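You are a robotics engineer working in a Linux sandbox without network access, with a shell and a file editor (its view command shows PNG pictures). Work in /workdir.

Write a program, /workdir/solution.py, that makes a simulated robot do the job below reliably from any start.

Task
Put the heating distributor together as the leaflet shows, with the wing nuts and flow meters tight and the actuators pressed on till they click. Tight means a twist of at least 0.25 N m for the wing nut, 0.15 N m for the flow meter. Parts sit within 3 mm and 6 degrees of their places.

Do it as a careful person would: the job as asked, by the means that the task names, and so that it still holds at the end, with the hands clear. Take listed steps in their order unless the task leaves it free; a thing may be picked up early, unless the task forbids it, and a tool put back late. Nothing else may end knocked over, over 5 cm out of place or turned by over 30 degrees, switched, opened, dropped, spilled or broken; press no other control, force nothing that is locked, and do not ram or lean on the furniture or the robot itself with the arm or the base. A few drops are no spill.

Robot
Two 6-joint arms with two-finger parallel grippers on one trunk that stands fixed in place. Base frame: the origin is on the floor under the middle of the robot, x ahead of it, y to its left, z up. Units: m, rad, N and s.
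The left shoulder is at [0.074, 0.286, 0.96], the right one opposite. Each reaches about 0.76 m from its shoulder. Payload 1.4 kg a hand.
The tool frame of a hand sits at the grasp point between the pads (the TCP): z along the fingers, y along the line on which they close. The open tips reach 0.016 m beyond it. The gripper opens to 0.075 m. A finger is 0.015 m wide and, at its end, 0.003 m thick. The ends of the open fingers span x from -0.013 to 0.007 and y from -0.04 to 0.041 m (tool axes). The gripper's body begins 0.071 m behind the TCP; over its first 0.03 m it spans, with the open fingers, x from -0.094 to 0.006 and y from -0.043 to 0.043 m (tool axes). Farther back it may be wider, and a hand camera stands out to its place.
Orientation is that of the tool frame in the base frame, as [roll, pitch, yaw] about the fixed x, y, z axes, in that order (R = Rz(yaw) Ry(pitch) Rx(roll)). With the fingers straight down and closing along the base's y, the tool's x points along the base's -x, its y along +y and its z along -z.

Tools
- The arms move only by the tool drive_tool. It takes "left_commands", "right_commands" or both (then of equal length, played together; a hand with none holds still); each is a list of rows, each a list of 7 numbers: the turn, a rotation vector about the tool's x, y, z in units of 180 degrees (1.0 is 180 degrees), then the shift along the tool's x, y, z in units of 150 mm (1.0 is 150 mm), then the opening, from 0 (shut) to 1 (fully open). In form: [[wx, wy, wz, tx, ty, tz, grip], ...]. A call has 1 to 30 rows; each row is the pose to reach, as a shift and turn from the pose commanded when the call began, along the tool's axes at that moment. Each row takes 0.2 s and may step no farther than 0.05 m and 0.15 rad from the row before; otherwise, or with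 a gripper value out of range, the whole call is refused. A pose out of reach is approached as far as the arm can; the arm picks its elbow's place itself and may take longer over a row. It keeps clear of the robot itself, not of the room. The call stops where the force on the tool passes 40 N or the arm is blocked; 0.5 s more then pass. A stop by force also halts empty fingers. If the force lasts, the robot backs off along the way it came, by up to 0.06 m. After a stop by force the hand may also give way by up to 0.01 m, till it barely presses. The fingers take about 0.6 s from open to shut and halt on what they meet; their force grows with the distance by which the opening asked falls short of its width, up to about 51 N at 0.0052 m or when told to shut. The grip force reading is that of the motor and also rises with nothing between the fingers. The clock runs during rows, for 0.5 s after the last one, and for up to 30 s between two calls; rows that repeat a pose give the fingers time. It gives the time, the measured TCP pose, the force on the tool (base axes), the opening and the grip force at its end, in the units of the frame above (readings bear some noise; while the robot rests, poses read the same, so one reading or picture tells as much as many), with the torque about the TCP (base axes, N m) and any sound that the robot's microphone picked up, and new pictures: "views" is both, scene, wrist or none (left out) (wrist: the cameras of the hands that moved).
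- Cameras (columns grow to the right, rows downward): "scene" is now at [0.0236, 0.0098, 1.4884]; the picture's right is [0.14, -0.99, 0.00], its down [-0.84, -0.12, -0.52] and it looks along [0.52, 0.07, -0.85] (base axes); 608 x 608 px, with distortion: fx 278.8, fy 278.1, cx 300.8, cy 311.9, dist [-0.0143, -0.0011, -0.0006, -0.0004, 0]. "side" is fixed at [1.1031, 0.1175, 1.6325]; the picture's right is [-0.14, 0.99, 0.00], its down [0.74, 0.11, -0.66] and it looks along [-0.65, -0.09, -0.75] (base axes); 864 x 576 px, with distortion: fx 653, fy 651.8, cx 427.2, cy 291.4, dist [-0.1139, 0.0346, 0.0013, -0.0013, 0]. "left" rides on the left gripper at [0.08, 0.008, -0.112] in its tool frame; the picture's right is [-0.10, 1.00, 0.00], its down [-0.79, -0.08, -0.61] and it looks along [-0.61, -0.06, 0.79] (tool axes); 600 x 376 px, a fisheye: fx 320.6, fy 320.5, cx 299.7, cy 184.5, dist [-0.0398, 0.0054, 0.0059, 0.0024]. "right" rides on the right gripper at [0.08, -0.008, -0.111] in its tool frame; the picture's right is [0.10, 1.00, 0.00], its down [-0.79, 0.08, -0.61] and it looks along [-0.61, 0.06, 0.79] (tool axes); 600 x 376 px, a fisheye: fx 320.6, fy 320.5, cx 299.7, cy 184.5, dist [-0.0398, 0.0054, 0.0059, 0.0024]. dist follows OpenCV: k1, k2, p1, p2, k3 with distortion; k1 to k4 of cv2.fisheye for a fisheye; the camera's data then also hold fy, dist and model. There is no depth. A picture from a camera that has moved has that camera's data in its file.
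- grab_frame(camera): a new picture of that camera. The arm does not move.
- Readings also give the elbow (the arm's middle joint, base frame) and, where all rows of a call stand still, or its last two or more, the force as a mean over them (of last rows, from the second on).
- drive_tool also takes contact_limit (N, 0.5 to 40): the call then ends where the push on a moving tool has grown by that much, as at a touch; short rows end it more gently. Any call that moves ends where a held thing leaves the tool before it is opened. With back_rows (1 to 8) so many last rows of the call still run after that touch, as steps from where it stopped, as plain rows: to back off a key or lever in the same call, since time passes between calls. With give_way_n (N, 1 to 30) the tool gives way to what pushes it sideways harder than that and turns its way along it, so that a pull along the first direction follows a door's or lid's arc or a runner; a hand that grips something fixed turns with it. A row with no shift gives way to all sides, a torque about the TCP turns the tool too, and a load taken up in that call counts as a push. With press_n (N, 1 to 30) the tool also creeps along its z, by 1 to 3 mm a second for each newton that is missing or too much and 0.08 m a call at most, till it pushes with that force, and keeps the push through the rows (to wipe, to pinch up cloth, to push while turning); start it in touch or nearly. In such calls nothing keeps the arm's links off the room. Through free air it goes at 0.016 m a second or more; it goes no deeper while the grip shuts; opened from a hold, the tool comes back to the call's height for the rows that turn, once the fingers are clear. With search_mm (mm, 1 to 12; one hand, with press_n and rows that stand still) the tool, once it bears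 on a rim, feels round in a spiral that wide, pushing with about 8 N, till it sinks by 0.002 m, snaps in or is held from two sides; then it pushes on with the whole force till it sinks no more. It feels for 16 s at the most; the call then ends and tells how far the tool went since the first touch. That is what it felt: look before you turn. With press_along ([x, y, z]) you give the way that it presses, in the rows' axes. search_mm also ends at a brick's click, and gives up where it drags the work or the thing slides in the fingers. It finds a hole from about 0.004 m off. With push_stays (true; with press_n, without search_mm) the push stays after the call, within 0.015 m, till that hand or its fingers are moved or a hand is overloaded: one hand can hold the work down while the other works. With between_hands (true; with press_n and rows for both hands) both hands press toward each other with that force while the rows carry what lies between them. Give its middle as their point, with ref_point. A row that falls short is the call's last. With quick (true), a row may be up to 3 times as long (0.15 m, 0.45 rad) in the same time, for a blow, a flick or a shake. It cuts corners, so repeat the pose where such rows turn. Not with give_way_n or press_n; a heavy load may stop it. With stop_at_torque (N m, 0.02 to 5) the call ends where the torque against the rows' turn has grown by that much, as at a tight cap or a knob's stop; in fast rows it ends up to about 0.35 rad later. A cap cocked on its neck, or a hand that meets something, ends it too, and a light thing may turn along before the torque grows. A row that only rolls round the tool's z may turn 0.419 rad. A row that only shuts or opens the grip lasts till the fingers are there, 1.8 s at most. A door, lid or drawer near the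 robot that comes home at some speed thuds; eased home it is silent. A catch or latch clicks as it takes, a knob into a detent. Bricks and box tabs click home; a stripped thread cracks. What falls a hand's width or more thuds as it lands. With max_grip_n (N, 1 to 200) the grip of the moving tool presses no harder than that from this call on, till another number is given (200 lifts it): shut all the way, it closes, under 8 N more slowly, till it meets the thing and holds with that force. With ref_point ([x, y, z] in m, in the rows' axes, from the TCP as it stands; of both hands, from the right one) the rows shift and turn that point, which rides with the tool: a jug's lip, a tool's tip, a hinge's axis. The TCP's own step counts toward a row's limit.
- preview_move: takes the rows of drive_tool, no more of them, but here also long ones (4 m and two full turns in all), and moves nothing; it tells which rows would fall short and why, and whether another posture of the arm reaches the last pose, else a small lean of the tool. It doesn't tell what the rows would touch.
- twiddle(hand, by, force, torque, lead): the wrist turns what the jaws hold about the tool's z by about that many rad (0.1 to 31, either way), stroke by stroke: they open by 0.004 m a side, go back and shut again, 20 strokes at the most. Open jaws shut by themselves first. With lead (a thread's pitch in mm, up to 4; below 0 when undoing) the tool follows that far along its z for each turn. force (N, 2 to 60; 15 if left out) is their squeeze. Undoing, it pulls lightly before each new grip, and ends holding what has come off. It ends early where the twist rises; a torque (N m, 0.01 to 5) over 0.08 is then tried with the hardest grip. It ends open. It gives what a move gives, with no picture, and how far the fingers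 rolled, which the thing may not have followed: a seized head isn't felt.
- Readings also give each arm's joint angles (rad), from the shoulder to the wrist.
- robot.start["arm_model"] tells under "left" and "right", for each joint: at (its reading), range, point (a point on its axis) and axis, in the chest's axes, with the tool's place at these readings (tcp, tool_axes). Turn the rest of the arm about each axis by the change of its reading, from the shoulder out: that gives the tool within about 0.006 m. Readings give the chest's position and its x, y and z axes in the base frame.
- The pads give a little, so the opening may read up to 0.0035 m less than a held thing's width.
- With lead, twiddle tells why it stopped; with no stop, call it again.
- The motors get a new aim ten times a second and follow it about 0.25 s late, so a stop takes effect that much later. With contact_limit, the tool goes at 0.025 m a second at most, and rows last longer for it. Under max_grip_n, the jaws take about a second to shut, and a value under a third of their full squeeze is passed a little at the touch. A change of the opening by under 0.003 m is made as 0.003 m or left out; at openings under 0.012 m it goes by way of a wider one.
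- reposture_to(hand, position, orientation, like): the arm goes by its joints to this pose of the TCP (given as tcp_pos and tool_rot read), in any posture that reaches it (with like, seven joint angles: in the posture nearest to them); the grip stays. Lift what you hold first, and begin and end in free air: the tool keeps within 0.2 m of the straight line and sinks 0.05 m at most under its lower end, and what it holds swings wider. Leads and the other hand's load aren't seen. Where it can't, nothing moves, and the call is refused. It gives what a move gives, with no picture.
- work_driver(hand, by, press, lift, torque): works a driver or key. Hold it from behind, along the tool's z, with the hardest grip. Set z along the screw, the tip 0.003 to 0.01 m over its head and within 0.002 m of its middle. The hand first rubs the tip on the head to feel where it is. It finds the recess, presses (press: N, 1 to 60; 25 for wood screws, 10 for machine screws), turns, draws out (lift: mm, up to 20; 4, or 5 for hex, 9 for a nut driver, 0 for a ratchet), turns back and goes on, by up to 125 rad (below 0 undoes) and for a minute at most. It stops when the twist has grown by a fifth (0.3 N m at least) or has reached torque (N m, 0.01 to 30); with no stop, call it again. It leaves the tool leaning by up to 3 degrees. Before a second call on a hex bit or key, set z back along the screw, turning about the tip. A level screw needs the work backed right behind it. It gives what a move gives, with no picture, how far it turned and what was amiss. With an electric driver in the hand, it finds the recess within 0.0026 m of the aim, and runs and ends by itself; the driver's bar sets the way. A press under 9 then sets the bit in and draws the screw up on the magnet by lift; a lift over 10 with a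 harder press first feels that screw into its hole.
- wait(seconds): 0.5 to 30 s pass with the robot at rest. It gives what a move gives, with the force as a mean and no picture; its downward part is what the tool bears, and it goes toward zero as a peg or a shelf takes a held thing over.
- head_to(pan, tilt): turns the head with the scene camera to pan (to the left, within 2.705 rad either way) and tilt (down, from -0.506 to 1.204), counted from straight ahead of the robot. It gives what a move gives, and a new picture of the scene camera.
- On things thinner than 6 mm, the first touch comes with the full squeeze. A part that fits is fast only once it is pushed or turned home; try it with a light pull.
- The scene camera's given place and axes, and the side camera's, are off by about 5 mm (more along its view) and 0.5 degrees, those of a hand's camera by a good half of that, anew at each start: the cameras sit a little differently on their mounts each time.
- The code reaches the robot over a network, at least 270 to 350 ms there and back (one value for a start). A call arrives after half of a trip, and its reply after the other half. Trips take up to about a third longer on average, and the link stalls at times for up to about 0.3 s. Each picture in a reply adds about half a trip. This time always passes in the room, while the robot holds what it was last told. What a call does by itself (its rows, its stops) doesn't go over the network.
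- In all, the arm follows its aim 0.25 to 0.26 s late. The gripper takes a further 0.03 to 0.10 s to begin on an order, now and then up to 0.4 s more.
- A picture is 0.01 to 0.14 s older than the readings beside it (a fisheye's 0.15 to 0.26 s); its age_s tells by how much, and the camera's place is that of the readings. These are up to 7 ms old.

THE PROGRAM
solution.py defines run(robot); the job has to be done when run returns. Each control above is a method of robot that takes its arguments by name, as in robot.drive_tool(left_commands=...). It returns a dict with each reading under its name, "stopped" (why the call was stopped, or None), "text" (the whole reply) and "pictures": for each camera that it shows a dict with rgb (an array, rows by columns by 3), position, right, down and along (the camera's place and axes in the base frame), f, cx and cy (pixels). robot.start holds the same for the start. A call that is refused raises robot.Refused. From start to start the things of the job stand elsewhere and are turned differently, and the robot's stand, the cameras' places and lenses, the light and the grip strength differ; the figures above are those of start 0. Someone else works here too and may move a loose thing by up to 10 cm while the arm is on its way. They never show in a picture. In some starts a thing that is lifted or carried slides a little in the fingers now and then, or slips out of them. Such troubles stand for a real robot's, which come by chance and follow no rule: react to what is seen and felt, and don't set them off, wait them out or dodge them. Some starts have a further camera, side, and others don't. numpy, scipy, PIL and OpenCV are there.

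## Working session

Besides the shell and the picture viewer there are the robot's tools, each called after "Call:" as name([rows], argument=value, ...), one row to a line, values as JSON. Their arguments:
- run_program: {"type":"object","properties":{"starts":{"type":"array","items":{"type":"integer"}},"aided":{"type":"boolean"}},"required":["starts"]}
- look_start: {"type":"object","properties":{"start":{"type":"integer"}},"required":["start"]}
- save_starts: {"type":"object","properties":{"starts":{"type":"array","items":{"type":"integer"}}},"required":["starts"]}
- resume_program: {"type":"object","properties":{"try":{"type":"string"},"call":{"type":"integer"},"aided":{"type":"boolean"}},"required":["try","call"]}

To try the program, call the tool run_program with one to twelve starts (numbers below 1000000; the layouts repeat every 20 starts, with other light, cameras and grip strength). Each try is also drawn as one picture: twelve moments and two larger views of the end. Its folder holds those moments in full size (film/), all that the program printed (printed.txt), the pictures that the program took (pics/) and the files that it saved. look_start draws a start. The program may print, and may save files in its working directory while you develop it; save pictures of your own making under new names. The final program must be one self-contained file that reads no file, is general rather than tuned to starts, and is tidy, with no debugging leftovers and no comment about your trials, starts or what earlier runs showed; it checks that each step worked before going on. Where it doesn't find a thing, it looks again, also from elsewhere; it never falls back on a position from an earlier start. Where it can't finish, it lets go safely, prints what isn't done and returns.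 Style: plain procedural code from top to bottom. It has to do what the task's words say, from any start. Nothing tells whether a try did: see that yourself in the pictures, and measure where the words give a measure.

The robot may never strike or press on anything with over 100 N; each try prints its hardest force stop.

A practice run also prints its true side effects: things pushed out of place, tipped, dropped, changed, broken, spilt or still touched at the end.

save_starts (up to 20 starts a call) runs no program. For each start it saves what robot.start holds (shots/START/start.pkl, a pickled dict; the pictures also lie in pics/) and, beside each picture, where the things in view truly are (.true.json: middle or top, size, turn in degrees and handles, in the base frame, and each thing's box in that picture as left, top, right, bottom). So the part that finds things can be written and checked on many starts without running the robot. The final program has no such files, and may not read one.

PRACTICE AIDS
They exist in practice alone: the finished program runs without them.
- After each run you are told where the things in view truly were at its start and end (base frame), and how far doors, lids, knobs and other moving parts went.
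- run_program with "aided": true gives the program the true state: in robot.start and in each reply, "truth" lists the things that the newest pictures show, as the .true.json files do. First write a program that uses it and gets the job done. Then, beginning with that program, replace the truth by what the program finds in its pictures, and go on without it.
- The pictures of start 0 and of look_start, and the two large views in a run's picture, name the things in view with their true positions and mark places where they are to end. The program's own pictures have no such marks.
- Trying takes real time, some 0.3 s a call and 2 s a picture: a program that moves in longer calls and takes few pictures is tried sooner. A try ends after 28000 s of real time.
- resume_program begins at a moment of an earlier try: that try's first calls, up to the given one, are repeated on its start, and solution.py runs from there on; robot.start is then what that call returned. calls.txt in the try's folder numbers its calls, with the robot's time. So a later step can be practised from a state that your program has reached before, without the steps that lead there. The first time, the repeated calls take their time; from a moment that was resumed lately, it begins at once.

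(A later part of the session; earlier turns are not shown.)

```bash
cd /workdir && cat src/p3c_find.py src/p3b_match.py
```

```text
# ---------------------------------------------------------------- finding things

ON_SIDE = np.array([[0, 0, 1], [1, 0, 0], [0, 1, 0.0]])
BARS, SMALL, FIXTURES = ('red bar', 'blue bar'), ('nut', 'meter', 'actuator'), ('stand', 'leaflet', 'rest', 'holder')
# For each kind: how many there are, the stuff and size of the patch that marks one, and how far off its middle may be.
KINDS = {'stand': (1, BLUE, 0.03, 0.07), 'leaflet': (1, WHITE, 0.09, 0.12), 'red bar': (1, BRASS, 0.05, 0.12),
         'blue bar': (1, BRASS, 0.05, 0.12), 'rest': (1, BEECH, 0.05, 0.06), 'holder': (1, BEECH, 0.03, 0.035),
         'strap': (2, STEEL, 0.015, 0.05), 'actuator': (3, WHITE, 0.013, 0.015), 'meter': (3, RED, 0.008, 0.014),
         'nut': (2, STEEL, 0.008, 0.012)}
CELL = 0.003
GROUND = np.stack(np.meshgrid(np.arange(0.1, 0.95, CELL), np.arange(-0.7, 1.0, CELL), [TABLE], indexing='ij'), -1)[:, :, 0]


@functools.lru_cache(None)
def postures(kind):
    """The rotations in which a thing comes to rest, the usual one first."""
    if kind in BARS:
        return [np.eye(3), spin(0, np.pi / 2), spin(0, -np.pi / 2)]
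    if kind == 'nut':
        return [ON_SIDE, np.eye(3), spin(1, 0.48) @ ON_SIDE, ON_SIDE @ spin(2, 0.3), ON_SIDE @ spin(2, -0.3)]
    if kind in SMALL:
        return [ON_SIDE, np.eye(3)] + [spin(0, np.pi)] * (kind == 'actuator')
    return [np.eye(3)] + [spin(1, np.pi), spin(1, np.pi / 2)] * (kind == 'strap')


def posture_of(kind, where):
    return int(np.argmax([rotation[2] @ where[2, :3] for rotation in postures(kind)]))


def ground_level(kind, point):
    """Height of what carries a thing at a point."""
    for base, height in [('rest', 0.01)] if kind in BARS else [('stand', 0.018), ('rest', 0.004), ('holder', 0.022)]:
        for thing in things_of(base) if kind not in FIXTURES else []:
            if (np.abs(apply(inverse(thing.pose), point)) < thing.shape.high)[:2].all():
                return TABLE + height
    return TABLE


def set_on(form, rotation, centre, level):
    """Pose of a turned shape that stands on a level with its middle over a point."""
    return pose(np.r_[(centre - rotation @ (form.low + form.high) / 2)[:2], level - (form.triangles @ rotation[2]).min()], rotation)


def laid(kind, centre, azimuth, posture=0):
    return set_on(SHAPES[kind], spin(2, azimuth) @ postures(kind)[posture], centre, ground_level(kind, centre))


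def settled(kind, where):
    """The pose of rest nearest to a pose, if there is one close by."""
    posture = posture_of(kind, where)
    rest = laid(kind, centre_of(SHAPES[kind], where), heading(where[:3, :3] @ postures(kind)[posture][0]), posture)
    return rest if np.all(apart(rest, where) < np.array([0.008, 0.2])) else where


def lose(thing, where):
    """Note that a thing fell from a pose, and guess where it lies."""
    thing.pose = laid(thing.kind, centre_of(thing.shape, where), heading(where[:3, 2 if thing.kind in SMALL else 0]))
    thing.place, thing.seen, thing.tumbled, thing.turned = None, 1.0, True, 0.0


def from_above(view, picture, height=0.0):
    """A picture laid out over the cells of the ground."""
    points = GROUND + Z * height
    return cv2.remap(picture, pixels(view, points).astype(np.float32), None, cv2.INTER_LINEAR) * in_frame(view, points, 1)


def on_map(cells, points):
    index = np.rint((points[..., :2] - GROUND[0, 0, :2]) / CELL).astype(int).clip(0, np.array(cells.shape) - 1)
    return cells[index[..., 0], index[..., 1]]


def opened(cells, size):
    return ndimage.maximum_filter(ndimage.minimum_filter(cells, round(size / CELL)), round(size / CELL))


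def map_table(view):
    """Note for each cell of the ground how far inside the table's front and left edges it lies."""
    wood = from_above(view, matches(view)[WOOD])

    def profile(direction, cells):
        depth = GROUND @ direction - (GROUND[cells] @ direction).min()
        return depth, np.bincount((depth[cells] / CELL).astype(int), wood[cells] - 0.12)

    def rise(turn):
        return ndimage.gaussian_filter1d(profile(spin(2, turn)[:, 0], near)[1], 2, order=1, mode='nearest')

    near = (np.linalg.norm(GROUND[..., :2] - [0.3, 0], axis=-1) < 0.6) & (GROUND[..., 0] < 0.6)
    turn = max(np.arange(-0.3, 0.31, 0.01), key=lambda angle: rise(angle).max())
    behind = profile(spin(2, turn)[:, 0], near)[0] - CELL * rise(turn).argmax() - 0.011
    along, amount = profile(spin(2, turn)[:, 1], (behind > 0) & (behind < 0.55))
    fall = ndimage.gaussian_filter1d(amount, 2, order=1) * (np.abs(np.arange(len(amount)) - np.cumsum(amount).argmax()) < 18)
    S.table = np.minimum(behind, CELL * fall.argmin() - along)


def patches(view, gain, kind, count):
    """Where patches of a kind's stuff and size lie on the table within the arms' work, the clearest first."""
    _, stuff, size, _ = KINDS[kind]
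    above = from_above(view, gain[stuff].clip(0, 1) ** 3, min(0.1, SHAPES[kind].high[2]) / 2)
    clear = ndimage.gaussian_filter(above, size / CELL) - ndimage.gaussian_filter(above, 2.5 * size / CELL)
    peaks = (clear == ndimage.maximum_filter(clear, int(3 * size / CELL))) & (clear > 0.003) & (S.table > (-0.05 if kind in BARS else 0.003))
    spots = GROUND[peaks][np.argsort(-clear[peaks])]
    spots = spots[spots[:, 0] < (0.95 if kind == 'leaflet' else 0.88)]
    for stand in things_of('stand'):
        spots = spots[np.abs(spots[:, 1] - stand.pose[1, 3]) < {'leaflet': 0.3, 'holder': 0.45}.get(kind, 0.62)]
    for leaflet in things_of('leaflet'):
        inside = apply(inverse(leaflet.pose), spots)
        spots = spots[(np.abs(inside[:, 0]) > 0.22) | (inside[:, 1] < 0.005)]
    return list(spots[:count]) + [middle(bar) for bar in things_of(*BARS) if kind in BARS and bar.place is None]


def match_at(view, gain, kind, centre, reach, ways=(0,)):
    """The best (score, pose) of a kind near a point, in any heading."""
    count = 64 if kind in BARS else 18 if kind in SMALL else 32
    guesses = [laid(kind, centre, 2 * np.pi * k / count, posture) for k in range(count) for posture in ways]
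    guesses = [guess for guess in guesses if kind != 'leaflet' or guess[0, 1] > 0.85]
    return search(view, gain, SHAPES[kind], guesses, reach, 2 * np.pi / count)


def candidates(view, kind, count, ways=(0,), left_out=()):
    """Distinct (score, pose) pairs of a kind in a picture, the best first."""
    gain, kept = gains(view, *left_out), []
    found = [match_at(view, gain, kind, spot, KINDS[kind][3], ways) for spot in patches(view, gain, kind, count)]
    for score, where in sorted(found, key=lambda pair: -pair[0]):
        if all(np.linalg.norm(centre_of(SHAPES[kind], where) - centre_of(SHAPES[kind], other)) > 0.02 for _, other in kept):
            kept.append((score, where))
    return kept


def survey(view):
    """Take stock of the table from the head's picture."""
    map_table(view)
    for kind in ('stand', 'leaflet'):
        thing = add_thing(kind, candidates(view, kind, 3)[0][1])
        thing.pose = fit_thing(view, thing, (0.01, 0.01, 1e-4, 1e-4, 1e-4, 0.06), (6, 4, 3, 2, 2)).pose
    for _ in BARS:
        found = [(*pair, kind) for kind in BARS if not things_of(kind) for pair in candidates(view, kind, 3, range(3))]
        _, where, kind = max(found, key=lambda entry: entry[0])
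        add_thing(kind, where)
    beneath = [levelled(bar.pose) @ pose((0, y, 0)) for bar in things_of(*BARS) for y in (-0.044, 0.044)]
    add_thing('rest', search(view, gains(view), SHAPES['rest'], beneath, 0.01, 0.1)[1])
    for kind in ('holder', 'strap', 'actuator', 'meter', 'nut'):
        for _, where in candidates(view, kind, KINDS[kind][0] + 5)[:KINDS[kind][0]]:
            add_thing(kind, where)


def map_clutter(view):
    """Note for each cell of the ground how far it is from anything, and anything big, that is no part of this job."""
    foreign = from_above(view, np.float32((gains(view)[:HAND].max(0) > 0.5) & (matches(view)[WOOD] < 0.25))) > 0.5
    S.bare = CELL * ndimage.distance_transform_edt(~opened(foreign & (S.table > 0.01), 0.012))
    pieces = ndimage.label(opened(~opened(~foreign, 0.015) & (S.table > 0), 0.033))[0]
    S.clutter = CELL * ndimage.distance_transform_edt((pieces == 0) | (np.bincount(pieces.ravel())[pieces] * CELL ** 2 < 0.003))


def in_sight(view, thing, where):
    """The share of a thing at a pose that a picture would show."""
    points = apply(where, load_points(thing.kind))[::3]
    sight = points - view.pose[:3, 3]
    hidden = cast(scene_around(view, thing), view.pose[:3, 3], unit(sight))[0] < np.linalg.norm(sight, axis=1) - 0.008
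    return np.mean(in_frame(view, points) & ~hidden)


def confirm(view, gain, thing, guess):
    """Fit a thing that rests at about a guessed pose, and rate the fit; 1 or more is convincing."""
    up = np.abs(guess[2, :3])
    doubt = np.r_[0.004 - 0.002 * up, (0.045 if thing.kind in BARS else 0.015) + 0.08 * up]
    found = fit_thing(view, thing, doubt, (8, 5, 3, 2, 2), guess)
    found.pose = centred(view, thing.kind, found.pose)
    found.score = slide(view, gain, thing.shape, found.pose, 0, 1)[0] / max(0.45, in_sight(view, thing, found.pose)) ** 0.3
    found.rating = min(found.share / 0.4, found.hits / 22, found.score / (0.1 if thing.kind in BARS else 0.3),
                       (found.share + found.score) / (0.8 if thing.kind in BARS else 1))
    return found


def track(view, thing):
    """Refit a thing in a close picture, as far as it shows. Returns whether it may still lie about where it was."""
    gain, shown = gains(view, thing), in_sight(view, thing, thing.pose)
    found = confirm(view, gain, thing, thing.pose)
    if found.rating < 1.2 and shown > 0.4:
        guesses = [turned_about(thing.pose, middle(thing), turn) for turn in (-0.15, 0, 0.15)]
        starts = [search(view, gain, thing.shape, guesses, 0.01, 0.15)[1]]
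        starts += [match_at(view, gain, 'nut', middle(thing), 0.02, [way])[1] for way in range(5) if thing.kind == 'nut']
        other = max((confirm(view, gain, thing, start) for start in starts), key=lambda other: other.share + other.score)
        found = other if other.rating > 0.7 and other.share + other.score > found.share + found.score + 0.2 else found
    say('track', thing.kind, '%.2f %.2f %d' % (found.share, found.score, found.hits), 'shown %.2f' % shown, posture_of(thing.kind, found.pose), err(thing.pose, found.pose))
    close = apart(found.pose, thing.pose)[0] < 0.004 and found.hits > 25
    clear = found.rating >= 0.7 or found.share > (0.3 if close else 0.4) and found.hits > 22 and found.score > 0.08
    if clear:
        thing.pose = found.pose
    return clear or shown < 0.35 or found.rating > 0.55


def locate(view, thing):
    """Find a loose thing in a hand's picture, in any posture. Returns whether it lies there, or close by."""
    gain, centre, reach = gains(view, thing), middle(thing), max(0.025, KINDS[thing.kind][3])
    found = confirm(view, gain, thing, settled(thing.kind, thing.pose))
    spots = [centre] + [spot for spot in patches(view, gain, thing.kind, 4) if 0.02 < np.linalg.norm((spot - centre)[:2]) < 0.15]
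    for spot, way in itertools.product(spots, range(len(postures(thing.kind)))):
        if found.rating < 1.3 or spot is centre and (thing.kind == 'nut' or thing.seen == 1 and way == 0):
            other = confirm(view, gain, thing, match_at(view, gain, thing.kind, spot, reach, [way])[1])
            if other.rating >= 1 and (found.rating < 1 or other.share + other.score > found.share + found.score + 0.03):
                found = other
    found.rating -= 0.1 * sum(np.linalg.norm(centre_of(thing.shape, found.pose) - blank) < 0.015 for blank in S.blanks)
    say('locate', thing.kind, '%.2f %.2f %d' % (found.share, found.score, found.hits), posture_of(thing.kind, found.pose), err(thing.pose, found.pose))
    if found.rating >= 1:
        thing.pose, thing.seen = found.pose, np.linalg.norm(found.pose[:3, 3] - view.pose[:3, 3])
    return found.rating >= 1


def observe(view, *left_out):
    """Refit the loose things that a hand's picture shows better than earlier ones did."""
    for rest in things_of('rest'):
        if np.linalg.norm(middle(rest) - view.pose[:3, 3]) < 0.36 and in_frame(view, apply(rest.pose, rest.shape.corners)).mean() > 0.7:
            found = fit_thing(view, rest, (0.006, 0.006, 0.001, 0.004, 0.004, 0.03), (14, 10, 8, 5, 3, 2, 2))
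            say('rest', round(found.share, 2), found.hits, err(rest.pose, found.pose))
            rest.pose = levelled(found.pose) if found.share > 0.45 and found.hits > 35 else rest.pose
    for thing in things_of('holder', 'strap', *BARS, *SMALL):
        distance = np.linalg.norm(middle(thing) - view.pose[:3, 3])
        if thing.place is None and thing not in left_out + (S.arm[view.camera].load,):
            if distance < min(0.4, thing.seen - 0.03) and in_sight(view, thing, thing.pose) > 0.8:
                locate(view, thing)
# ---------------------------------------------------------------- searching a picture for a shape

def matches(view):
    """How well each stuff explains each pixel, from 0 to 1."""
    if view.match is None:
        tint = tints(255 * view.linear ** (1 / 2.2))
        sample = tint[::4, ::4].reshape(-1, 3)
        woody = sample[(np.abs(sample - [0.14, -0.28, 4.8]) < [0.13, 0.14, 0.7]).all(1)]
        if len(woody) > 1200 or view.camera not in S.balance:
            S.balance[view.camera] = np.median(np.vstack([woody, [0.12, -0.22, 4.8]]), 0).astype(np.float32)
        tint -= S.balance[view.camera]
        misfit = np.array([np.square((tint - mean) / spread) @ np.ones(3, np.float32) for mean, spread in zip(TINT, SPREAD)])
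        view.match = np.exp((misfit.min(0) - misfit) / 4)
    return view.match


def gains(view, *left_out):
    """How much better each stuff explains each pixel than the table, the floor and the known things do.

    The hand's layer tells which pixels are not hidden by it.
    """
    rows, columns = view.rgb.shape[:2]
    at = np.stack(np.meshgrid(np.arange(1, columns + 2, 3), np.arange(1, rows + 2, 3)), -1)
    eye, directions = view.pose[:3, 3], rays(view, at.reshape(-1, 2))
    depth, stuff = cast(scene_around(view, *left_out), eye, directions)
    ground = eye + directions * (TABLE - eye[2]) / np.minimum(directions[:, 2:], -1e-3)
    stuff[np.isinf(depth) & (on_map(S.table, ground) < -0.01)] = STEEL
    stuff = stuff.reshape(at.shape[:2]).repeat(3, 0).repeat(3, 1)[:rows, :columns]
    match = matches(view)
    explained = np.max([match[k] * cv2.dilate(np.uint8(stuff == k), np.ones((3, 3))) for k in np.unique(stuff)], 0)
    gain = np.where(stuff == WOOD, match - explained, np.maximum(match - 1.4 * explained, -0.4) * (stuff != HAND))
    gain[HAND] = stuff != HAND
    return np.pad(gain[:, 1:-1, 1:-1], ((0, 0), (1, 1), (1, 1)))


def template(view, form, where):
    """Points on a shape and just round it as the camera sees it, with their stuffs and weights."""
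    eye, corners = view.pose[:3, 3], apply(where, form.corners)
    ahead = corners.mean(0) - eye
    across = unit(np.cross(ahead, where[:3, np.argmax(form.high - form.low)] + 0.01 * Z))
    axes = np.array([across, unit(np.cross(ahead, across))])
    flat = (corners - eye) @ axes.T * (ahead @ ahead / np.maximum((corners - eye) @ ahead, 0.3 * ahead @ ahead))[:, None]
    pitch = np.sqrt(np.prod(np.ptp(flat, axis=0)) / 500)
    grid = np.stack(np.meshgrid(*[np.arange(low - 3 * pitch, high + 3 * pitch, pitch)
                                  for low, high in zip(flat.min(0), flat.max(0))]), -1)
    directions = unit(ahead + grid.reshape(-1, 2) @ axes)
    depth, stuff = cast([(form, where)], eye, directions)
    spread = cv2.dilate(stuff.reshape(grid.shape[:2]).astype(np.uint8), np.ones((5, 5))).ravel()
    inside, ring = stuff != WOOD, (stuff == WOOD) & (spread != WOOD)
    stuff = np.where(inside, stuff, spread)
    weight = inside / np.sqrt(np.bincount(stuff[inside], minlength=len(TINT)) + 1)[stuff]
    weight = 0.6 * weight / weight.sum() - 0.4 * ring / ring.sum()
    points = eye + directions * np.where(np.isfinite(depth), depth, ahead @ ahead / (directions @ ahead))[:, None]
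    return points[weight != 0], stuff[weight != 0], weight[weight != 0]


def slide(view, gain, form, guess, reach, count):
    """The best score, at most 1, of a pose slid over the table by up to `reach`, and that pose."""
    points, stuff, weight = template(view, form, guess)
    sight = unit(points.mean(0) - view.pose[:3, 3])
    ahead, sag = unit(sight * [1, 1, 0]), 0.15 * (view.camera in HANDS) * np.hypot(*sight[:2])
    ways = reach * np.array([np.cross(Z, ahead), (sag * Z - sight[2] * ahead) / np.hypot(sight[2], np.sqrt(0.15 * sag))])
    anchors = pixels(view, points + (np.array(list(itertools.product((-1, 0, 1), repeat=2))) @ ways)[:, None])
    steps = np.linspace(-1, 1, count)
    blend = np.column_stack([steps * (steps - 1) / 2, 1 - steps ** 2, steps * (steps + 1) / 2])
    column, row = np.moveaxis(np.rint(np.tensordot(np.kron(blend, blend), anchors, 1)).astype(int), -1, 0)
    row, column = row.clip(0, gain.shape[1] - 1), column.clip(0, gain.shape[2] - 1)
    scores = gain[stuff, row, column] @ weight / np.maximum(0.5, gain[HAND, row, column] @ weight.clip(0) / 0.6) ** 0.7
    return scores.max(), pose(steps[list(divmod(scores.argmax(), count))] @ ways) @ guess


def search(view, gain, form, guesses, reach, turn):
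    """The best (score, pose) near guesses that lie `turn` apart in heading."""
    stride = 0.3 * np.sort(form.high - form.low)[1]
    found = [slide(view, gain, form, guess, reach, 2 * int(reach / stride + 0.99) + 1) for guess in guesses]
    for keep, part in ((4, 1 / 3), (1, 1 / 9)):
        found = [slide(view, gain, form, turned_about(where, centre_of(form, where), k * part * turn), 4 * part * stride, 9)
                 for _, where in sorted(found, key=lambda pair: -pair[0])[:keep] for k in (-1, 0, 1)]
    return max(found, key=lambda pair: pair[0])
```

```bash
cd /workdir && cat src/p4_plan.py src/p5_calib.py
```

```text
# ---------------------------------------------------------------- keeping clear

PARKED = {hand: np.array([yaw, -0.3, 1.9, 1.1, 0, 0]) for hand, yaw in zip(HANDS, (1.3, -1.3))}


def hand_points(width):
    """Points on the hand at an opening, and the room that each needs."""
    return hand_points_mm(3 * int(np.ceil(width / 0.003 - 0.01)))


@functools.lru_cache(None)
def hand_points_mm(width):
    fingers = skin(finger_shape(width), 0.005)
    tips = [(x, side * (width / 2000 + y), z) for side in (-1, 1) for x, y, z in ((.006, .003, .016), (-.0075, .002, .0145))]
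    fingers = np.vstack([fingers, tips])
    body = np.vstack([skin(palm_shape(width), 0.016), skin(CAMERA, 0.016)])
    wrist = np.linspace(-LINKS[5], (-0.044, 0, -0.125), 3)
    return np.vstack([fingers, body, wrist]), np.r_[0.001 + 0.05 * (0.016 - fingers[:, 2]), [0.007] * len(body), [0.045] * 3]


@functools.lru_cache(None)
def hand_corners(width):
    """The outermost points of the hand and of the room that it needs."""
    points, room = hand_points(width)
    points = (points[:, None] + room[:, None, None] * unit(np.array(list(itertools.product((-1, 0, 1), repeat=3))))).reshape(-1, 3)
    return points[ConvexHull(points).vertices]


@functools.lru_cache(None)
def load_points(kind):
    return skin(SHAPES[kind], 0.012 if 'bar' in kind else 0.006)


def arm_points(hand, q, width):
    tool, points, _ = chain(hand, q)
    near, room = hand_points(width)
    links = [np.linspace(points[2], points[3], 8), np.linspace(points[3], points[4], 3)]
    return np.vstack([apply(tool, near)] + links), np.r_[room, np.full(11, 0.045)]


def spare(form, points, room, enough=0.03):
    """The least spare room between a shape and points in its frame."""
    outside = np.maximum(form.low - points, points - form.high).max(1)
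    near = outside - room < enough
    if not near.any():
        return enough
    beyond = np.maximum.reduceat(points[near] @ form.planes[:, :3].T + form.planes[:, 3], form.first, axis=1).min(1)
    return min(enough, (np.maximum(beyond, outside[near]) - room[near]).min())


def gap(points, room, left_out=(), enough=0.03, floor=TABLE):
    """The least spare room between points and the table, the trunk and the things."""
    room = np.broadcast_to(room, len(points))
    least = min((points[:, 2] - room).min() - floor, spare(TRUNK, points, room + 0.012, enough))
    least = min(least, (np.maximum(on_map(S.clutter, points), points[:, 2] - TABLE - 0.04) - room).min())
    low, high = points.min(0) - room.max() - enough, points.max(0) + room.max() + enough
    for thing in S.things:
        corners = apply(thing.pose, thing.shape.corners)
        if (corners.max(0) > low).all() and (corners.min(0) < high).all() and thing not in left_out:
            least = spare(thing.shape, (points - thing.pose[:3, 3]) @ thing.pose[:3, :3], room, least)
    return least


def lies_free(thing, where):
    """Whether a thing can be laid down at a pose."""
    points = apply(where, load_points(thing.kind))
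    if thing.kind in BARS and ground_level(thing.kind, where[:3, 3]) > TABLE:
        return gap(points, 0.005, [thing] + things_of('rest')) > 0
    feet = points[points[:, 2] < TABLE + 0.012]
    return on_map(S.table, feet).min() > 0.005 and gap(points + Z * np.clip(TABLE + 0.013 - points[:, 2:], 0, 1), 0.012, [thing]) > 0


def free_spots(thing, shunned=None):
    """Places on the table within easy reach, each with a cost for being near the edge or anything else."""
    spots = np.array(list(itertools.product(np.arange(0.22, 0.66, 0.03), np.arange(-0.5, 0.7, 0.04), [TABLE])))
    spots = spots[(on_map(S.table, spots) > 0.025) & (spots[:, 1] > things_of('stand')[0].pose[1, 3] - 0.48)]
    found = []
    for spot in spots:
        if min(radius(hand, spot) for hand in HANDS) < 0.58 and (shunned is None or np.linalg.norm((shunned - spot)[:, :2], axis=1).min() > 0.08):
            room = min(gap(spot + np.outer([0.01, 0.03], Z), 0, [thing], 0.06, 0), on_map(S.bare, spot) + 0.02)
            if room > 0.028:
                found.append((spot, 3 * max(0, 1 - on_map(S.table, spot) / 0.07) + 3 * (1 - room / 0.06)))
    return found


def arm_gap(hand, q, width, left_out=()):
    return gap(*arm_points(hand, q, width), left_out)


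def travel_gap(hand, q):
    """Spare room round the arm and its load."""
    arm = S.arm[hand]
    if arm.load is None:
        return arm_gap(hand, q, max(arm.width, opening(hand)))
    points, room = arm_points(hand, q, opening(hand))
    carried = apply(forward(hand, q) @ arm.hold, load_points(arm.load.kind))
    return gap(np.vstack([points, carried]), np.r_[room, np.full(len(carried), 0.002)], [arm.load])


def sweep(hand, start, goal, stride):
    """Evenly spaced joint positions after `start` up to `goal`, with the tool about `stride` apart."""
    count = int(max(np.abs(goal - start) * [0.5, 0.4, 0.35, 0.3, 0.25, 0.25]) / stride) + 1
    return list(np.linspace(start, goal, count + 1)[1:])


def route(hand, goal, margin=0.02):
    """Corners of a way to a joint position that keeps `margin` clear, or as clear as its ends are."""
    start = joints(hand)
    ends = [(forward(hand, q)[:3, 3], travel_gap(hand, q) - 0.002) for q in (start, goal)]

    def passable(a, b):
        for q in sweep(hand, a, b, 0.015):
            point = forward(hand, q)[:3, 3]
            if travel_gap(hand, q) < min([margin] + [spare + 8 * margin * np.linalg.norm(point - end) for end, spare in ends]):
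                return False
        return True

    def ways_out(q):
        tool = forward(hand, q)
        outs = [solve_joints(hand, lifted(backed(tool, back), up), 0.05)
                for back, up in ((0, 0.04), (0.05, 0), (0, 0.09), (0.06, 0.06), (0, 0.15), (0.1, 0.1))]
        outs += [q + [0, -0.4, 0.3, 0, 0, 0], q + [0, -0.7, 0.5, 0, 0, 0]]
        return [q] + [out for out in outs if out is not None and slack(hand, out) > 0.05 and passable(q, out)]

    if passable(start, goal):
        return [start, goal]
    pairs = sorted(itertools.product(ways_out(start), ways_out(goal)),
                   key=lambda pair: np.abs(np.diff([start, *pair, goal], axis=0)).max(1).sum())
    for a, b in pairs:
        if passable(a, b):
            return [start, a, b, goal]
    for a, b in pairs[::-1] * 3:
        between = (a + b) / 2 + S.random.normal(0, 0.3, 6) + [0, -0.3, 0, 0, 0, 0]
        if slack(hand, between) > 0.05 and passable(a, between) and passable(between, b):
            return [start, a, between, b, goal]
    if margin > 0.005:
        return route(hand, goal, margin / 2)
    raise failure(hand, 'no clear way for the %s arm' % hand)


def travel(hand, goal, margin=0.02, width=None):
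    """Go to a joint position, round whatever is in the way."""
    arm = S.arm[hand]
    if goal is not PARKED[hand]:
        park(HANDS[hand == 'left'])
    arm.target = forward(hand, goal)
    corners = route(hand, goal, margin)
    stride = 0.035 if arm.load is None else 0.022
    path = [q for a, b in zip(corners, corners[1:]) if b is not a for q in sweep(hand, a, b, stride)]
    if not follow(hand, path[:-1] + sweep(hand, ([corners[0]] + path)[-2], goal, stride / 2.5), width):
        raise failure(hand, 'the %s arm was stopped on its way' % hand)


def park(hand):
    if np.abs(joints(hand) - PARKED[hand]).max() > 0.2:
        travel(hand, PARKED[hand], 0.028)


# ---------------------------------------------------------------- calibration on the stand

def viewpoint(hand, target, distance, roll, tilt, swing=0.0):
    """Joint position with a point in the open part of the hand camera's picture, or None."""
    rotation = pointing(bearing(hand, target) + swing, tilt, roll)
    sight = np.array([0.08, 0, -0.112]) + distance * unit(np.array([-0.33, 0, 1]))
    return solve_joints(hand, pose(target - rotation @ sight, rotation), 0.2)


def refit_arms(sightings):
    """Find each arm's joint offsets and base pose, and the stand's place, that explain the pictures of it best."""
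    stand = things_of('stand')[0]
    spread = np.r_[np.tile([10, 7, 9, 60, 35, 60, 3, 3, 3, 4, 7], 2), 8, 8, 15] / 1000
    usual = np.array([0, 0.3, 1.6, 1.24, 0, 0])

    def misfit(unknown):
        values = unknown * spread
        for hand, own in zip(HANDS, values[:22].reshape(2, 11)):
            arm = S.arm[hand]
            arm.offset, arm.base = own[:6] + [0, 0.007, 0, 0, 0, 0], from_vector([0, 0, 0, own[9], own[10] - 0.013, 0])
            arm.base[:3, 3] = own[6:9] + (as_read(hand, usual) - forward(hand, usual + arm.offset))[:3, 3]
        stand.pose = S.stand_seen @ from_vector([values[22], values[23], 0, 0, 0, values[24]])
        rows = [unknown]
        for view, seen, weight in sightings:
            hand = view.camera
            camera = forward(hand, view.joints + offsets(hand, view.joints)) @ S.arm[hand].mount @ view.mount
            rows.append(weight @ to_vector(inverse(camera @ seen) @ stand.pose))
        return np.concatenate(rows)

    misfit(least_squares(misfit, np.zeros(25), loss='soft_l1', f_scale=2).x)


def sight_stand(view, stand, unsure):
    """Fit the stand in a hand picture; while `unsure`, from guesses all round its expected place."""
    turns = [(0, 0)] + [(a, b) for a in (-0.11, 0, 0.11) for b in (-0.11, 0, 0.11) if unsure and (a or b)]
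    fits = []
    for a, b in turns:
        guess = view.pose @ from_vector([0, 0, 0, a, b, 0]) @ inverse(view.pose) @ stand.pose
        sighting = (view, stand.shape, np.eye(4), view.screens)
        fits.append(fit([sighting], guess, [0.02] * 3 + [0.06] * 3, (24, 20, 16, 12, 8, 5, 3, 2, 2)))
        if fits[-1].share > 0.6:
            break
    return max(fits, key=lambda found: found.hits)


def calibrate():
    """Learn where the hands truly are from pictures of the stand's coloured panels and of the fingers."""
    stand, sightings = things_of('stand')[0], []
    S.stand_seen = stand.pose
    for hand in sorted(HANDS, key=lambda name: radius(name, stand.pose[:3, 3])):
        views = []
        for roll, swing in [(0, 0), (0.7, 0.4), (1.5, -0.3), (0.4, -0.5), (-0.4, 0.5), (-1.5, 0.3), (-0.8, -0.4),
                            (0, 0.1), (1, 0), (-1, 0), (0.2, 0.3), (-0.2, -0.3)]:
            tilts = np.arange(0, 1.3, 0.15)[::1 if len(views) % 2 else -1]
            spots = (viewpoint(hand, stand.pose[:3, 3], distance, roll, tilt, swing)
                     for distance in (0.27, 0.32, 0.38, 0.45) for tilt in tilts)
            least = 0.05 if len(views) < 2 else 0.025
            q = next((q for q in spots if q is not None and gap(*arm_points(hand, q, 0.075), enough=0.06) > least), None)
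            if q is None or len(views) == 8:
                continue
            travel(hand, q, 0.028)
            view = look(hand)
            found = sight_stand(view, stand, len(views) < 3)
            snap(view, 'cal')
            if found.share > 0.4 and found.hits > 60:
                spread = 4 * found.spread + np.diag(np.square([0.0012] * 3 + [0.005] * 3))
                sightings.append((view, inverse(view.pose) @ found.pose, np.linalg.cholesky(np.linalg.inv(spread)).T))
                views.append(view)
                refit_arms(sightings)
        if len(views) < 3:
            raise Setback('the %s camera could not make out the stand' % hand)
        for view in views:
            view.pose = view.mount
        fingers = [(view, view.screens[0][0], np.eye(4), [(view.screens[1][0], np.eye(4))]) for view in views]
        S.arm[hand].mount = inverse(fit(fingers, np.eye(4), [0.002] * 3 + [0.004] * 3, (10, 8, 5, 3, 2, 2)).pose)
        refit_arms(sightings)


def look_at(target, roll, distance):
    """A picture of a place from the nearer hand, or None if it cannot get there."""
    hand = min(HANDS, key=lambda name: radius(name, target))
    for farther, tilt in itertools.product((0, 0.06, 0.14), (0, 0.2, 0.4, 0.6, 0.8)):
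        q = viewpoint(hand, target, distance + farther, roll, tilt)
        if q is not None and arm_gap(hand, q, 0.075) > 0.025:
            travel(hand, q, 0.028, 0.075)
            return look(hand)
    return None


def inspect(thing):
    """Look at a loose thing from close by, from several sides if need be. Returns whether it is there."""
    found = False
    for roll in (0, 1.5, -1.5):
        expected = middle(thing)
        view = look_at(expected, roll, 0.28 if thing.kind in BARS else 0.22)
        if view:
            there = locate(view, thing)
            found |= there
            observe(view, thing)
            snap(view, 'inspect')
            plain = in_sight(view, thing, thing.pose) > (0.6 if there else 0.9)
            if plain and (np.linalg.norm(middle(thing) - expected) < 0.035 if there else roll):
                break
    return found


def tell_posture(thing):
    """Find which way up a strap lies: only in its true posture do the pictures from several sides agree.

    Returns whether they agree on any.
    """
    views = [look_at(middle(thing), roll, 0.22) for roll in (0, 1.5, -1.5)]
    seen = [(view, gains(view, thing)) for view in views if view and in_sight(view, thing, thing.pose) > 0.4]
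    sightings, options = [(view, thing.shape, np.eye(4), scene_around(view, thing)) for view, _ in seen], []
    for (view, gain), (way, turn) in itertools.product(seen, ((0, 0), (1, 0), (2, 0), (2, np.pi))):
        snap(view, 'posture') if not way else 0
        guess = match_at(view, gain, 'strap', middle(thing), 0.03, [way])[1]
        guess, up = turned_about(guess, apply(guess, 0.0135 * Z), turn), np.abs(guess[2, :3])
        joint = fit(sightings, guess, np.r_[0.006 - 0.005 * up, 0.005 + 0.1 * up], (14, 10, 8, 5, 3)).pose
        where = laid('strap', centre_of(thing.shape, joint), heading(joint[:3, 1]) - np.pi / 2, way)
        fits = [confirm(*sight, thing, where) for sight in seen]
        sideways = [centre_of(thing.shape, found.pose) @ np.cross(Z, where[:3, 1]) for found in fits]
        discord = np.ptp(sideways) + abs(centre_of(thing.shape, joint)[2] - centre_of(thing.shape, where)[2])
        merit = np.mean([found.share + found.score for found in fits]) - 40 * min(0.015, discord)
        options.append((merit, way, where if way == 2 else max(fits, key=lambda found: found.share + found.score).pose))
    say('posture', [round(float(max([o[0] for o in options if o[1] == k], default=0)), 2) for k in range(3)], len(seen), near(thing))
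    merit, way, where = max(options, key=lambda option: option[0], default=(0, 0, None))
    if merit > 0.55:
        thing.tumbled, thing.pose, thing.seen = bool(way), where, 0.2
    return merit > 0.55


def find_again(thing):
    """Search for a thing that is not where it was: from the head, then with the hands all over the table."""
    ways, last = range(len(postures(thing.kind))), middle(thing)
    for hand in HANDS:
        park(hand)
    view = look('scene')
    snap(view, 'again')
    for _, where in candidates(view, thing.kind, 6, ways, [thing])[:3]:
        thing.pose, thing.seen = where, 1.0
        if inspect(thing):
            return
    spots = np.array(list(itertools.product(np.arange(0.28, 0.8, 0.12), np.arange(-0.45, 0.8, 0.17), [TABLE])))
    for spot in sorted(spots[on_map(S.table, spots) > 0], key=lambda spot: np.linalg.norm(spot - last))[:20]:
        view = look_at(spot, 0, 0.26)
        for _, where in candidates(view, thing.kind, 3, ways, [thing]) if view else []:
            thing.pose, thing.seen = where, 1.0
            if locate(view, thing):
                return
    raise Setback('the %s is nowhere to be seen' % thing.kind)


def get_bearings():
    """Find everything from the head, calibrate the arms on the stand, then look closely at each part."""
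    for hand in HANDS:
        follow(hand, sweep(hand, joints(hand), PARKED[hand], 0.035))
    S.reply, S.things, S.head = S.robot.head_to(pan=0.2, tilt=1.0), [], np.eye(4)
    view = look('scene')
    survey(view)
    map_clutter(view)
    snap(view, 'head')
    calibrate()
    stand = things_of('stand')[0]
    S.head = stand.pose @ inverse(S.stand_seen)
    view.pose = S.head @ view.pose
    for thing in S.things:
        thing.pose = thing.pose if thing is stand else S.head @ thing.pose
    map_table(view)
    map_clutter(view)
    for thing in sorted(things_of('strap', *BARS, *SMALL), key=lambda thing: middle(thing)[1]):
        if thing.seen > 0.33:
            inspect(thing)
```

```bash
cd /workdir && cat build.py src/dev.py exp.py exp_u.py exp_flip.py; cat sub.py; cat rl.sh
```

```text
"""build.py EXPFILE [RUN CHECKPOINT]: development build of solution.py"""
import sys,glob,base64,zlib,pickle
src=''.join(open(f).read() for f in sorted(glob.glob('src/p*.py')))+open('src/dev.py').read()
blob=''
if len(sys.argv)>2:
    f=glob.glob(f'runs/{sys.argv[2]}*/ck_{sys.argv[3]}.pkl')[0]; raw=open(f,'rb').read()
    blob=base64.b64encode(zlib.compress(raw)).decode(); print(f,'call',pickle.loads(raw)[0])
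open('solution.py','w').write(src+'RESUME=%r\n'%blob+open(sys.argv[1]).read())
# ======================================================== development aids
import pickle, base64, zlib, time, sys, traceback
np.set_printoptions(precision=4,suppress=True,linewidth=170)
LOGF=None
def say(*a):
    global LOGF
    if LOGF is None: LOGF=open('log.txt','w')
    print('[%d t%.0f]'%(CALLS[0],S.reply['time']),*a,file=LOGF); LOGF.flush()
CALLS=[0]; VIEWS=[]
class Spy:
    def __init__(s,r): s.r=r; s.start=r.start; s.Refused=r.Refused
    def __getattr__(s,n):
        def f(**k):
            out=getattr(s.r,n)(**k); CALLS[0]+=1
            if n=='grab_frame':
                S.reply['truth']=out.get('truth')

            if out.get('stopped') or 'out of reach' in out.get('text','') or n in('twiddle',) or 'search_mm' in k or any(w in out.get('text','') for w in('sound','click','crack','thud','heard','microphone')):
                say('   >>',n,{a:b for a,b in k.items() if 'commands' not in a},out.get('stopped'),'|',' / '.join(l for l in out['text'].split('\n') if not l.startswith(('left','right','chest','head','time','truth','stopped')))[:600])
            return out
        return f
def mm(v): return (np.array(v)*1000).round(1)
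def deg(v): return np.degrees(v).round(1)
def err(a,b):
    return '%s mm %s deg'%(mm(b[:3,3]-a[:3,3]),deg(Rotation.from_matrix(b[:3,:3]@a[:3,:3].T).as_rotvec()))
def force(h): return S.reply.get(h+'_mean force',S.reply[h+'_ft_force']),S.reply[h+'_wrist_torque']
def draw(view,scene,scale=1.0,others=None):
    im=cv2.resize(view.rgb[:,:,::-1],None,fx=scale,fy=scale,interpolation=cv2.INTER_CUBIC)
    for k,(m,T) in enumerate(scene):
        e=outline(view,m,T,view.screens+[s for j,s in enumerate(scene) if j!=k])[0]
        for u,v in pixels(view,apply(T,e[:,:3])).reshape(-1,2):
            cv2.circle(im,(int(((u+.5)*scale-.5)*16),int(((v+.5)*scale-.5)*16)),9,(0,255,0),-1,cv2.LINE_AA,4)
    return im
def snap(view,tag):
    VIEWS.append(dict(call=CALLS[0],tag=tag,view={k:v for k,v in vars(view).items() if k not in('linear','screens','match')},width=opening(view.camera) if view.camera in HANDS else 0,
        things=[(t.kind,t.pose.copy()) for t in S.things if t.kind in SHAPES],truth=S.reply.get('truth')))
def checkpoint(name):
    keep={k:v for k,v in vars(S).items() if k not in('robot','reply','things','arm')}
    keep['things']=[{k:v for k,v in vars(t).items() if k not in('shape','evicted')} for t in S.things]
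    keep['arm']={h:SimpleNamespace(**{**vars(a),'view':None,'load':None if a.load is None else S.things.index(a.load)}) for h,a in S.arm.items()}
    for k in('table','clutter','bare'): keep[k]=keep[k].clip(-.1,.1).astype(np.float16)
    pickle.dump((CALLS[0],keep),open('ck_%s.pkl'%name,'wb')); say('checkpoint',name)
def unpack(raw):
    CALLS[0],keep=pickle.loads(raw); S.balance={}; vars(S).update(keep); S.things=[]
    for k in('table','clutter','bare'):
        if k in keep: setattr(S,k,keep[k].astype(float))
    for t in keep['things']:
        t=t if isinstance(t,dict) else vars(t)
        if t['kind'] in SHAPES: vars(add_thing(t['kind'],t['pose'])).update({k:v for k,v in t.items() if k!='shape'})
    for k,v in dict(blanks=[],snapped=False,bare=keep.get('bare',keep['clutter']).astype(float)).items(): vars(S).setdefault(k,v)
    for a in S.arm.values():
        for k,v in dict(failures=[],target=None,taken=a.hold,view=None,squeeze=200,gripped=0).items(): vars(a).setdefault(k,v)
        a.base=getattr(a,'base',pose(getattr(a,'shift',np.zeros(3)))); a.load=None if a.load is None else S.things[a.load]
def restore(robot,blob):
    unpack(zlib.decompress(base64.b64decode(blob))); S.robot=robot; S.reply=robot.start
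NAMES={'distributor stand':'stand','red flow bar':'red bar','blue return bar':'blue bar','clamp strap':'strap','wing nut':'nut','flow meter':'meter','valve actuator':'actuator','meter holder':'holder','bar rest':'rest'}
def truth(kind=None):
    T=S.reply.get('truth') or []
    return [(t['name'],t['centre'],t['yaw'],t['tilt']) for t in T if kind is None or NAMES.get(t['name'])==kind]
job=run
def run(robot):
    robot=Spy(robot)
    try:
        if RESUME: restore(robot,RESUME)
        main(robot)
    except Exception:
        say(traceback.format_exc()); print(traceback.format_exc()[-600:])
    finally:
        for v in VIEWS: v['view']['rgb']=cv2.imencode('.png',v['view']['rgb'])[1]; v['view']['lens']={k:x for k,x in v['view']['lens'].items() if k!='rgb'}
        pickle.dump(VIEWS,open('views.pkl','wb'))
def near(thing):
    t=min(truth(thing.kind),key=lambda t:np.linalg.norm(np.array(t[1])-middle(thing)),default=None)
    return t and t[1:]
def tilts(T): return '%.0f/%.0f'%(deg(np.arccos(-T[2,2])),deg(np.arccos(-T[2,:3]@[-.61,0,.79])))
def where_truly(h,seat,thing=None):
    if not AIDED[0]: return ''
    thing=thing or S.arm[h].load
    if seat is None: return ''
    S.robot.grab_frame(camera=h); t=near(thing); b=truth(FITTINGS[thing.kind].base)
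    if not t or not b or seat is None: return t
    R=spin(2,np.radians(b[0][2])); c=R.T@(np.array(t[0])-b[0][1])+([0,0,.053] if thing.kind in BARS+('strap','nut') else [-.017,0,-.003])
    return 'true',mm(c-seat[:3,3]),t[1:]
AIDED=[0]
def main(robot):
    global begin,get_bearings,clear_the_way,checkpoint
    AIDED[0]=1
    if RESUME:
        begin=lambda r:None; get_bearings=lambda:None
        if any(t.place is not None for t in S.things): clear_the_way=lambda:None
    job(robot)
def main(robot):
    job(robot)
def main(robot):
    global track
    AIDED[0]=1
    begin(robot); get_bearings(); checkpoint('cal')
    real=track
    for way,th in zip((1,2),loose('strap')):
      try:
        make_sure_of(th); inspect(th); tell_posture(th)
        th.pose=laid('strap',middle(th),heading(th.pose[:3,0]),way)
        track=lambda v,t:True
        for g in grasps('strap',2): g.width=.022
        plan=plan_carry(th,[],np.array([[2.,2,2]]))
        say('LIE',way,plan and (plan.hand,tilts(plan.goal@plan.grasp.tool)))
        if plan: pick(plan,th); lay(plan.hand,plan.goal,plan.rest)
        track=real
        for g in grasps('strap',2): g.width=.015
        th.pose=laid('strap',middle(th),heading(th.pose[:3,1])-np.pi/2); lose(th,th.pose)
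        for k in range(4):
            make_sure_of(th); say('NOW',posture_of('strap',th.pose),middle(th),deg(heading(th.pose[:3,1]))-90,near(th))
            if not posture_of('strap',th.pose): break
            plan=plan_carry(th,[],np.array([[2.,2,2]]))
            say('FLIP',plan and (plan.hand,tilts(th.pose@plan.grasp.tool),tilts(plan.goal@plan.grasp.tool),deg(np.arccos(plan.goal[2,2]))))
            try: pick(plan,th); lay(plan.hand,plan.goal,plan.rest)
            except Setback as e: say('SETBACK',e); recover()
      except Setback as e: say('SETBACK',e); track=real; recover()
def sub(f,a,b,n=1):
    f='src/'+f if f[0]=='p' and not f.startswith('pl') else f
    s=open(f).read(); assert s.count(a)>=1,(f,a); assert n is None or s.count(a)==n,(f,a,s.count(a)); open(f,'w').write(s.replace(a,b))
#!/bin/sh
# rl.sh RUN [from-call]: condensed log
cut -c1-${3:-190} /workdir/runs/$1*/log.txt | sed 's/deg \[.*//; s/np.float64//g' | awk -v n=${2:-0} '{c=substr($1,2)+0; if(c>=n || substr($1,1,1)!="[") print}' | grep -v -e '] load' -e '] stand' -e '] hover' -e '] rim' -e '] LAND'
```

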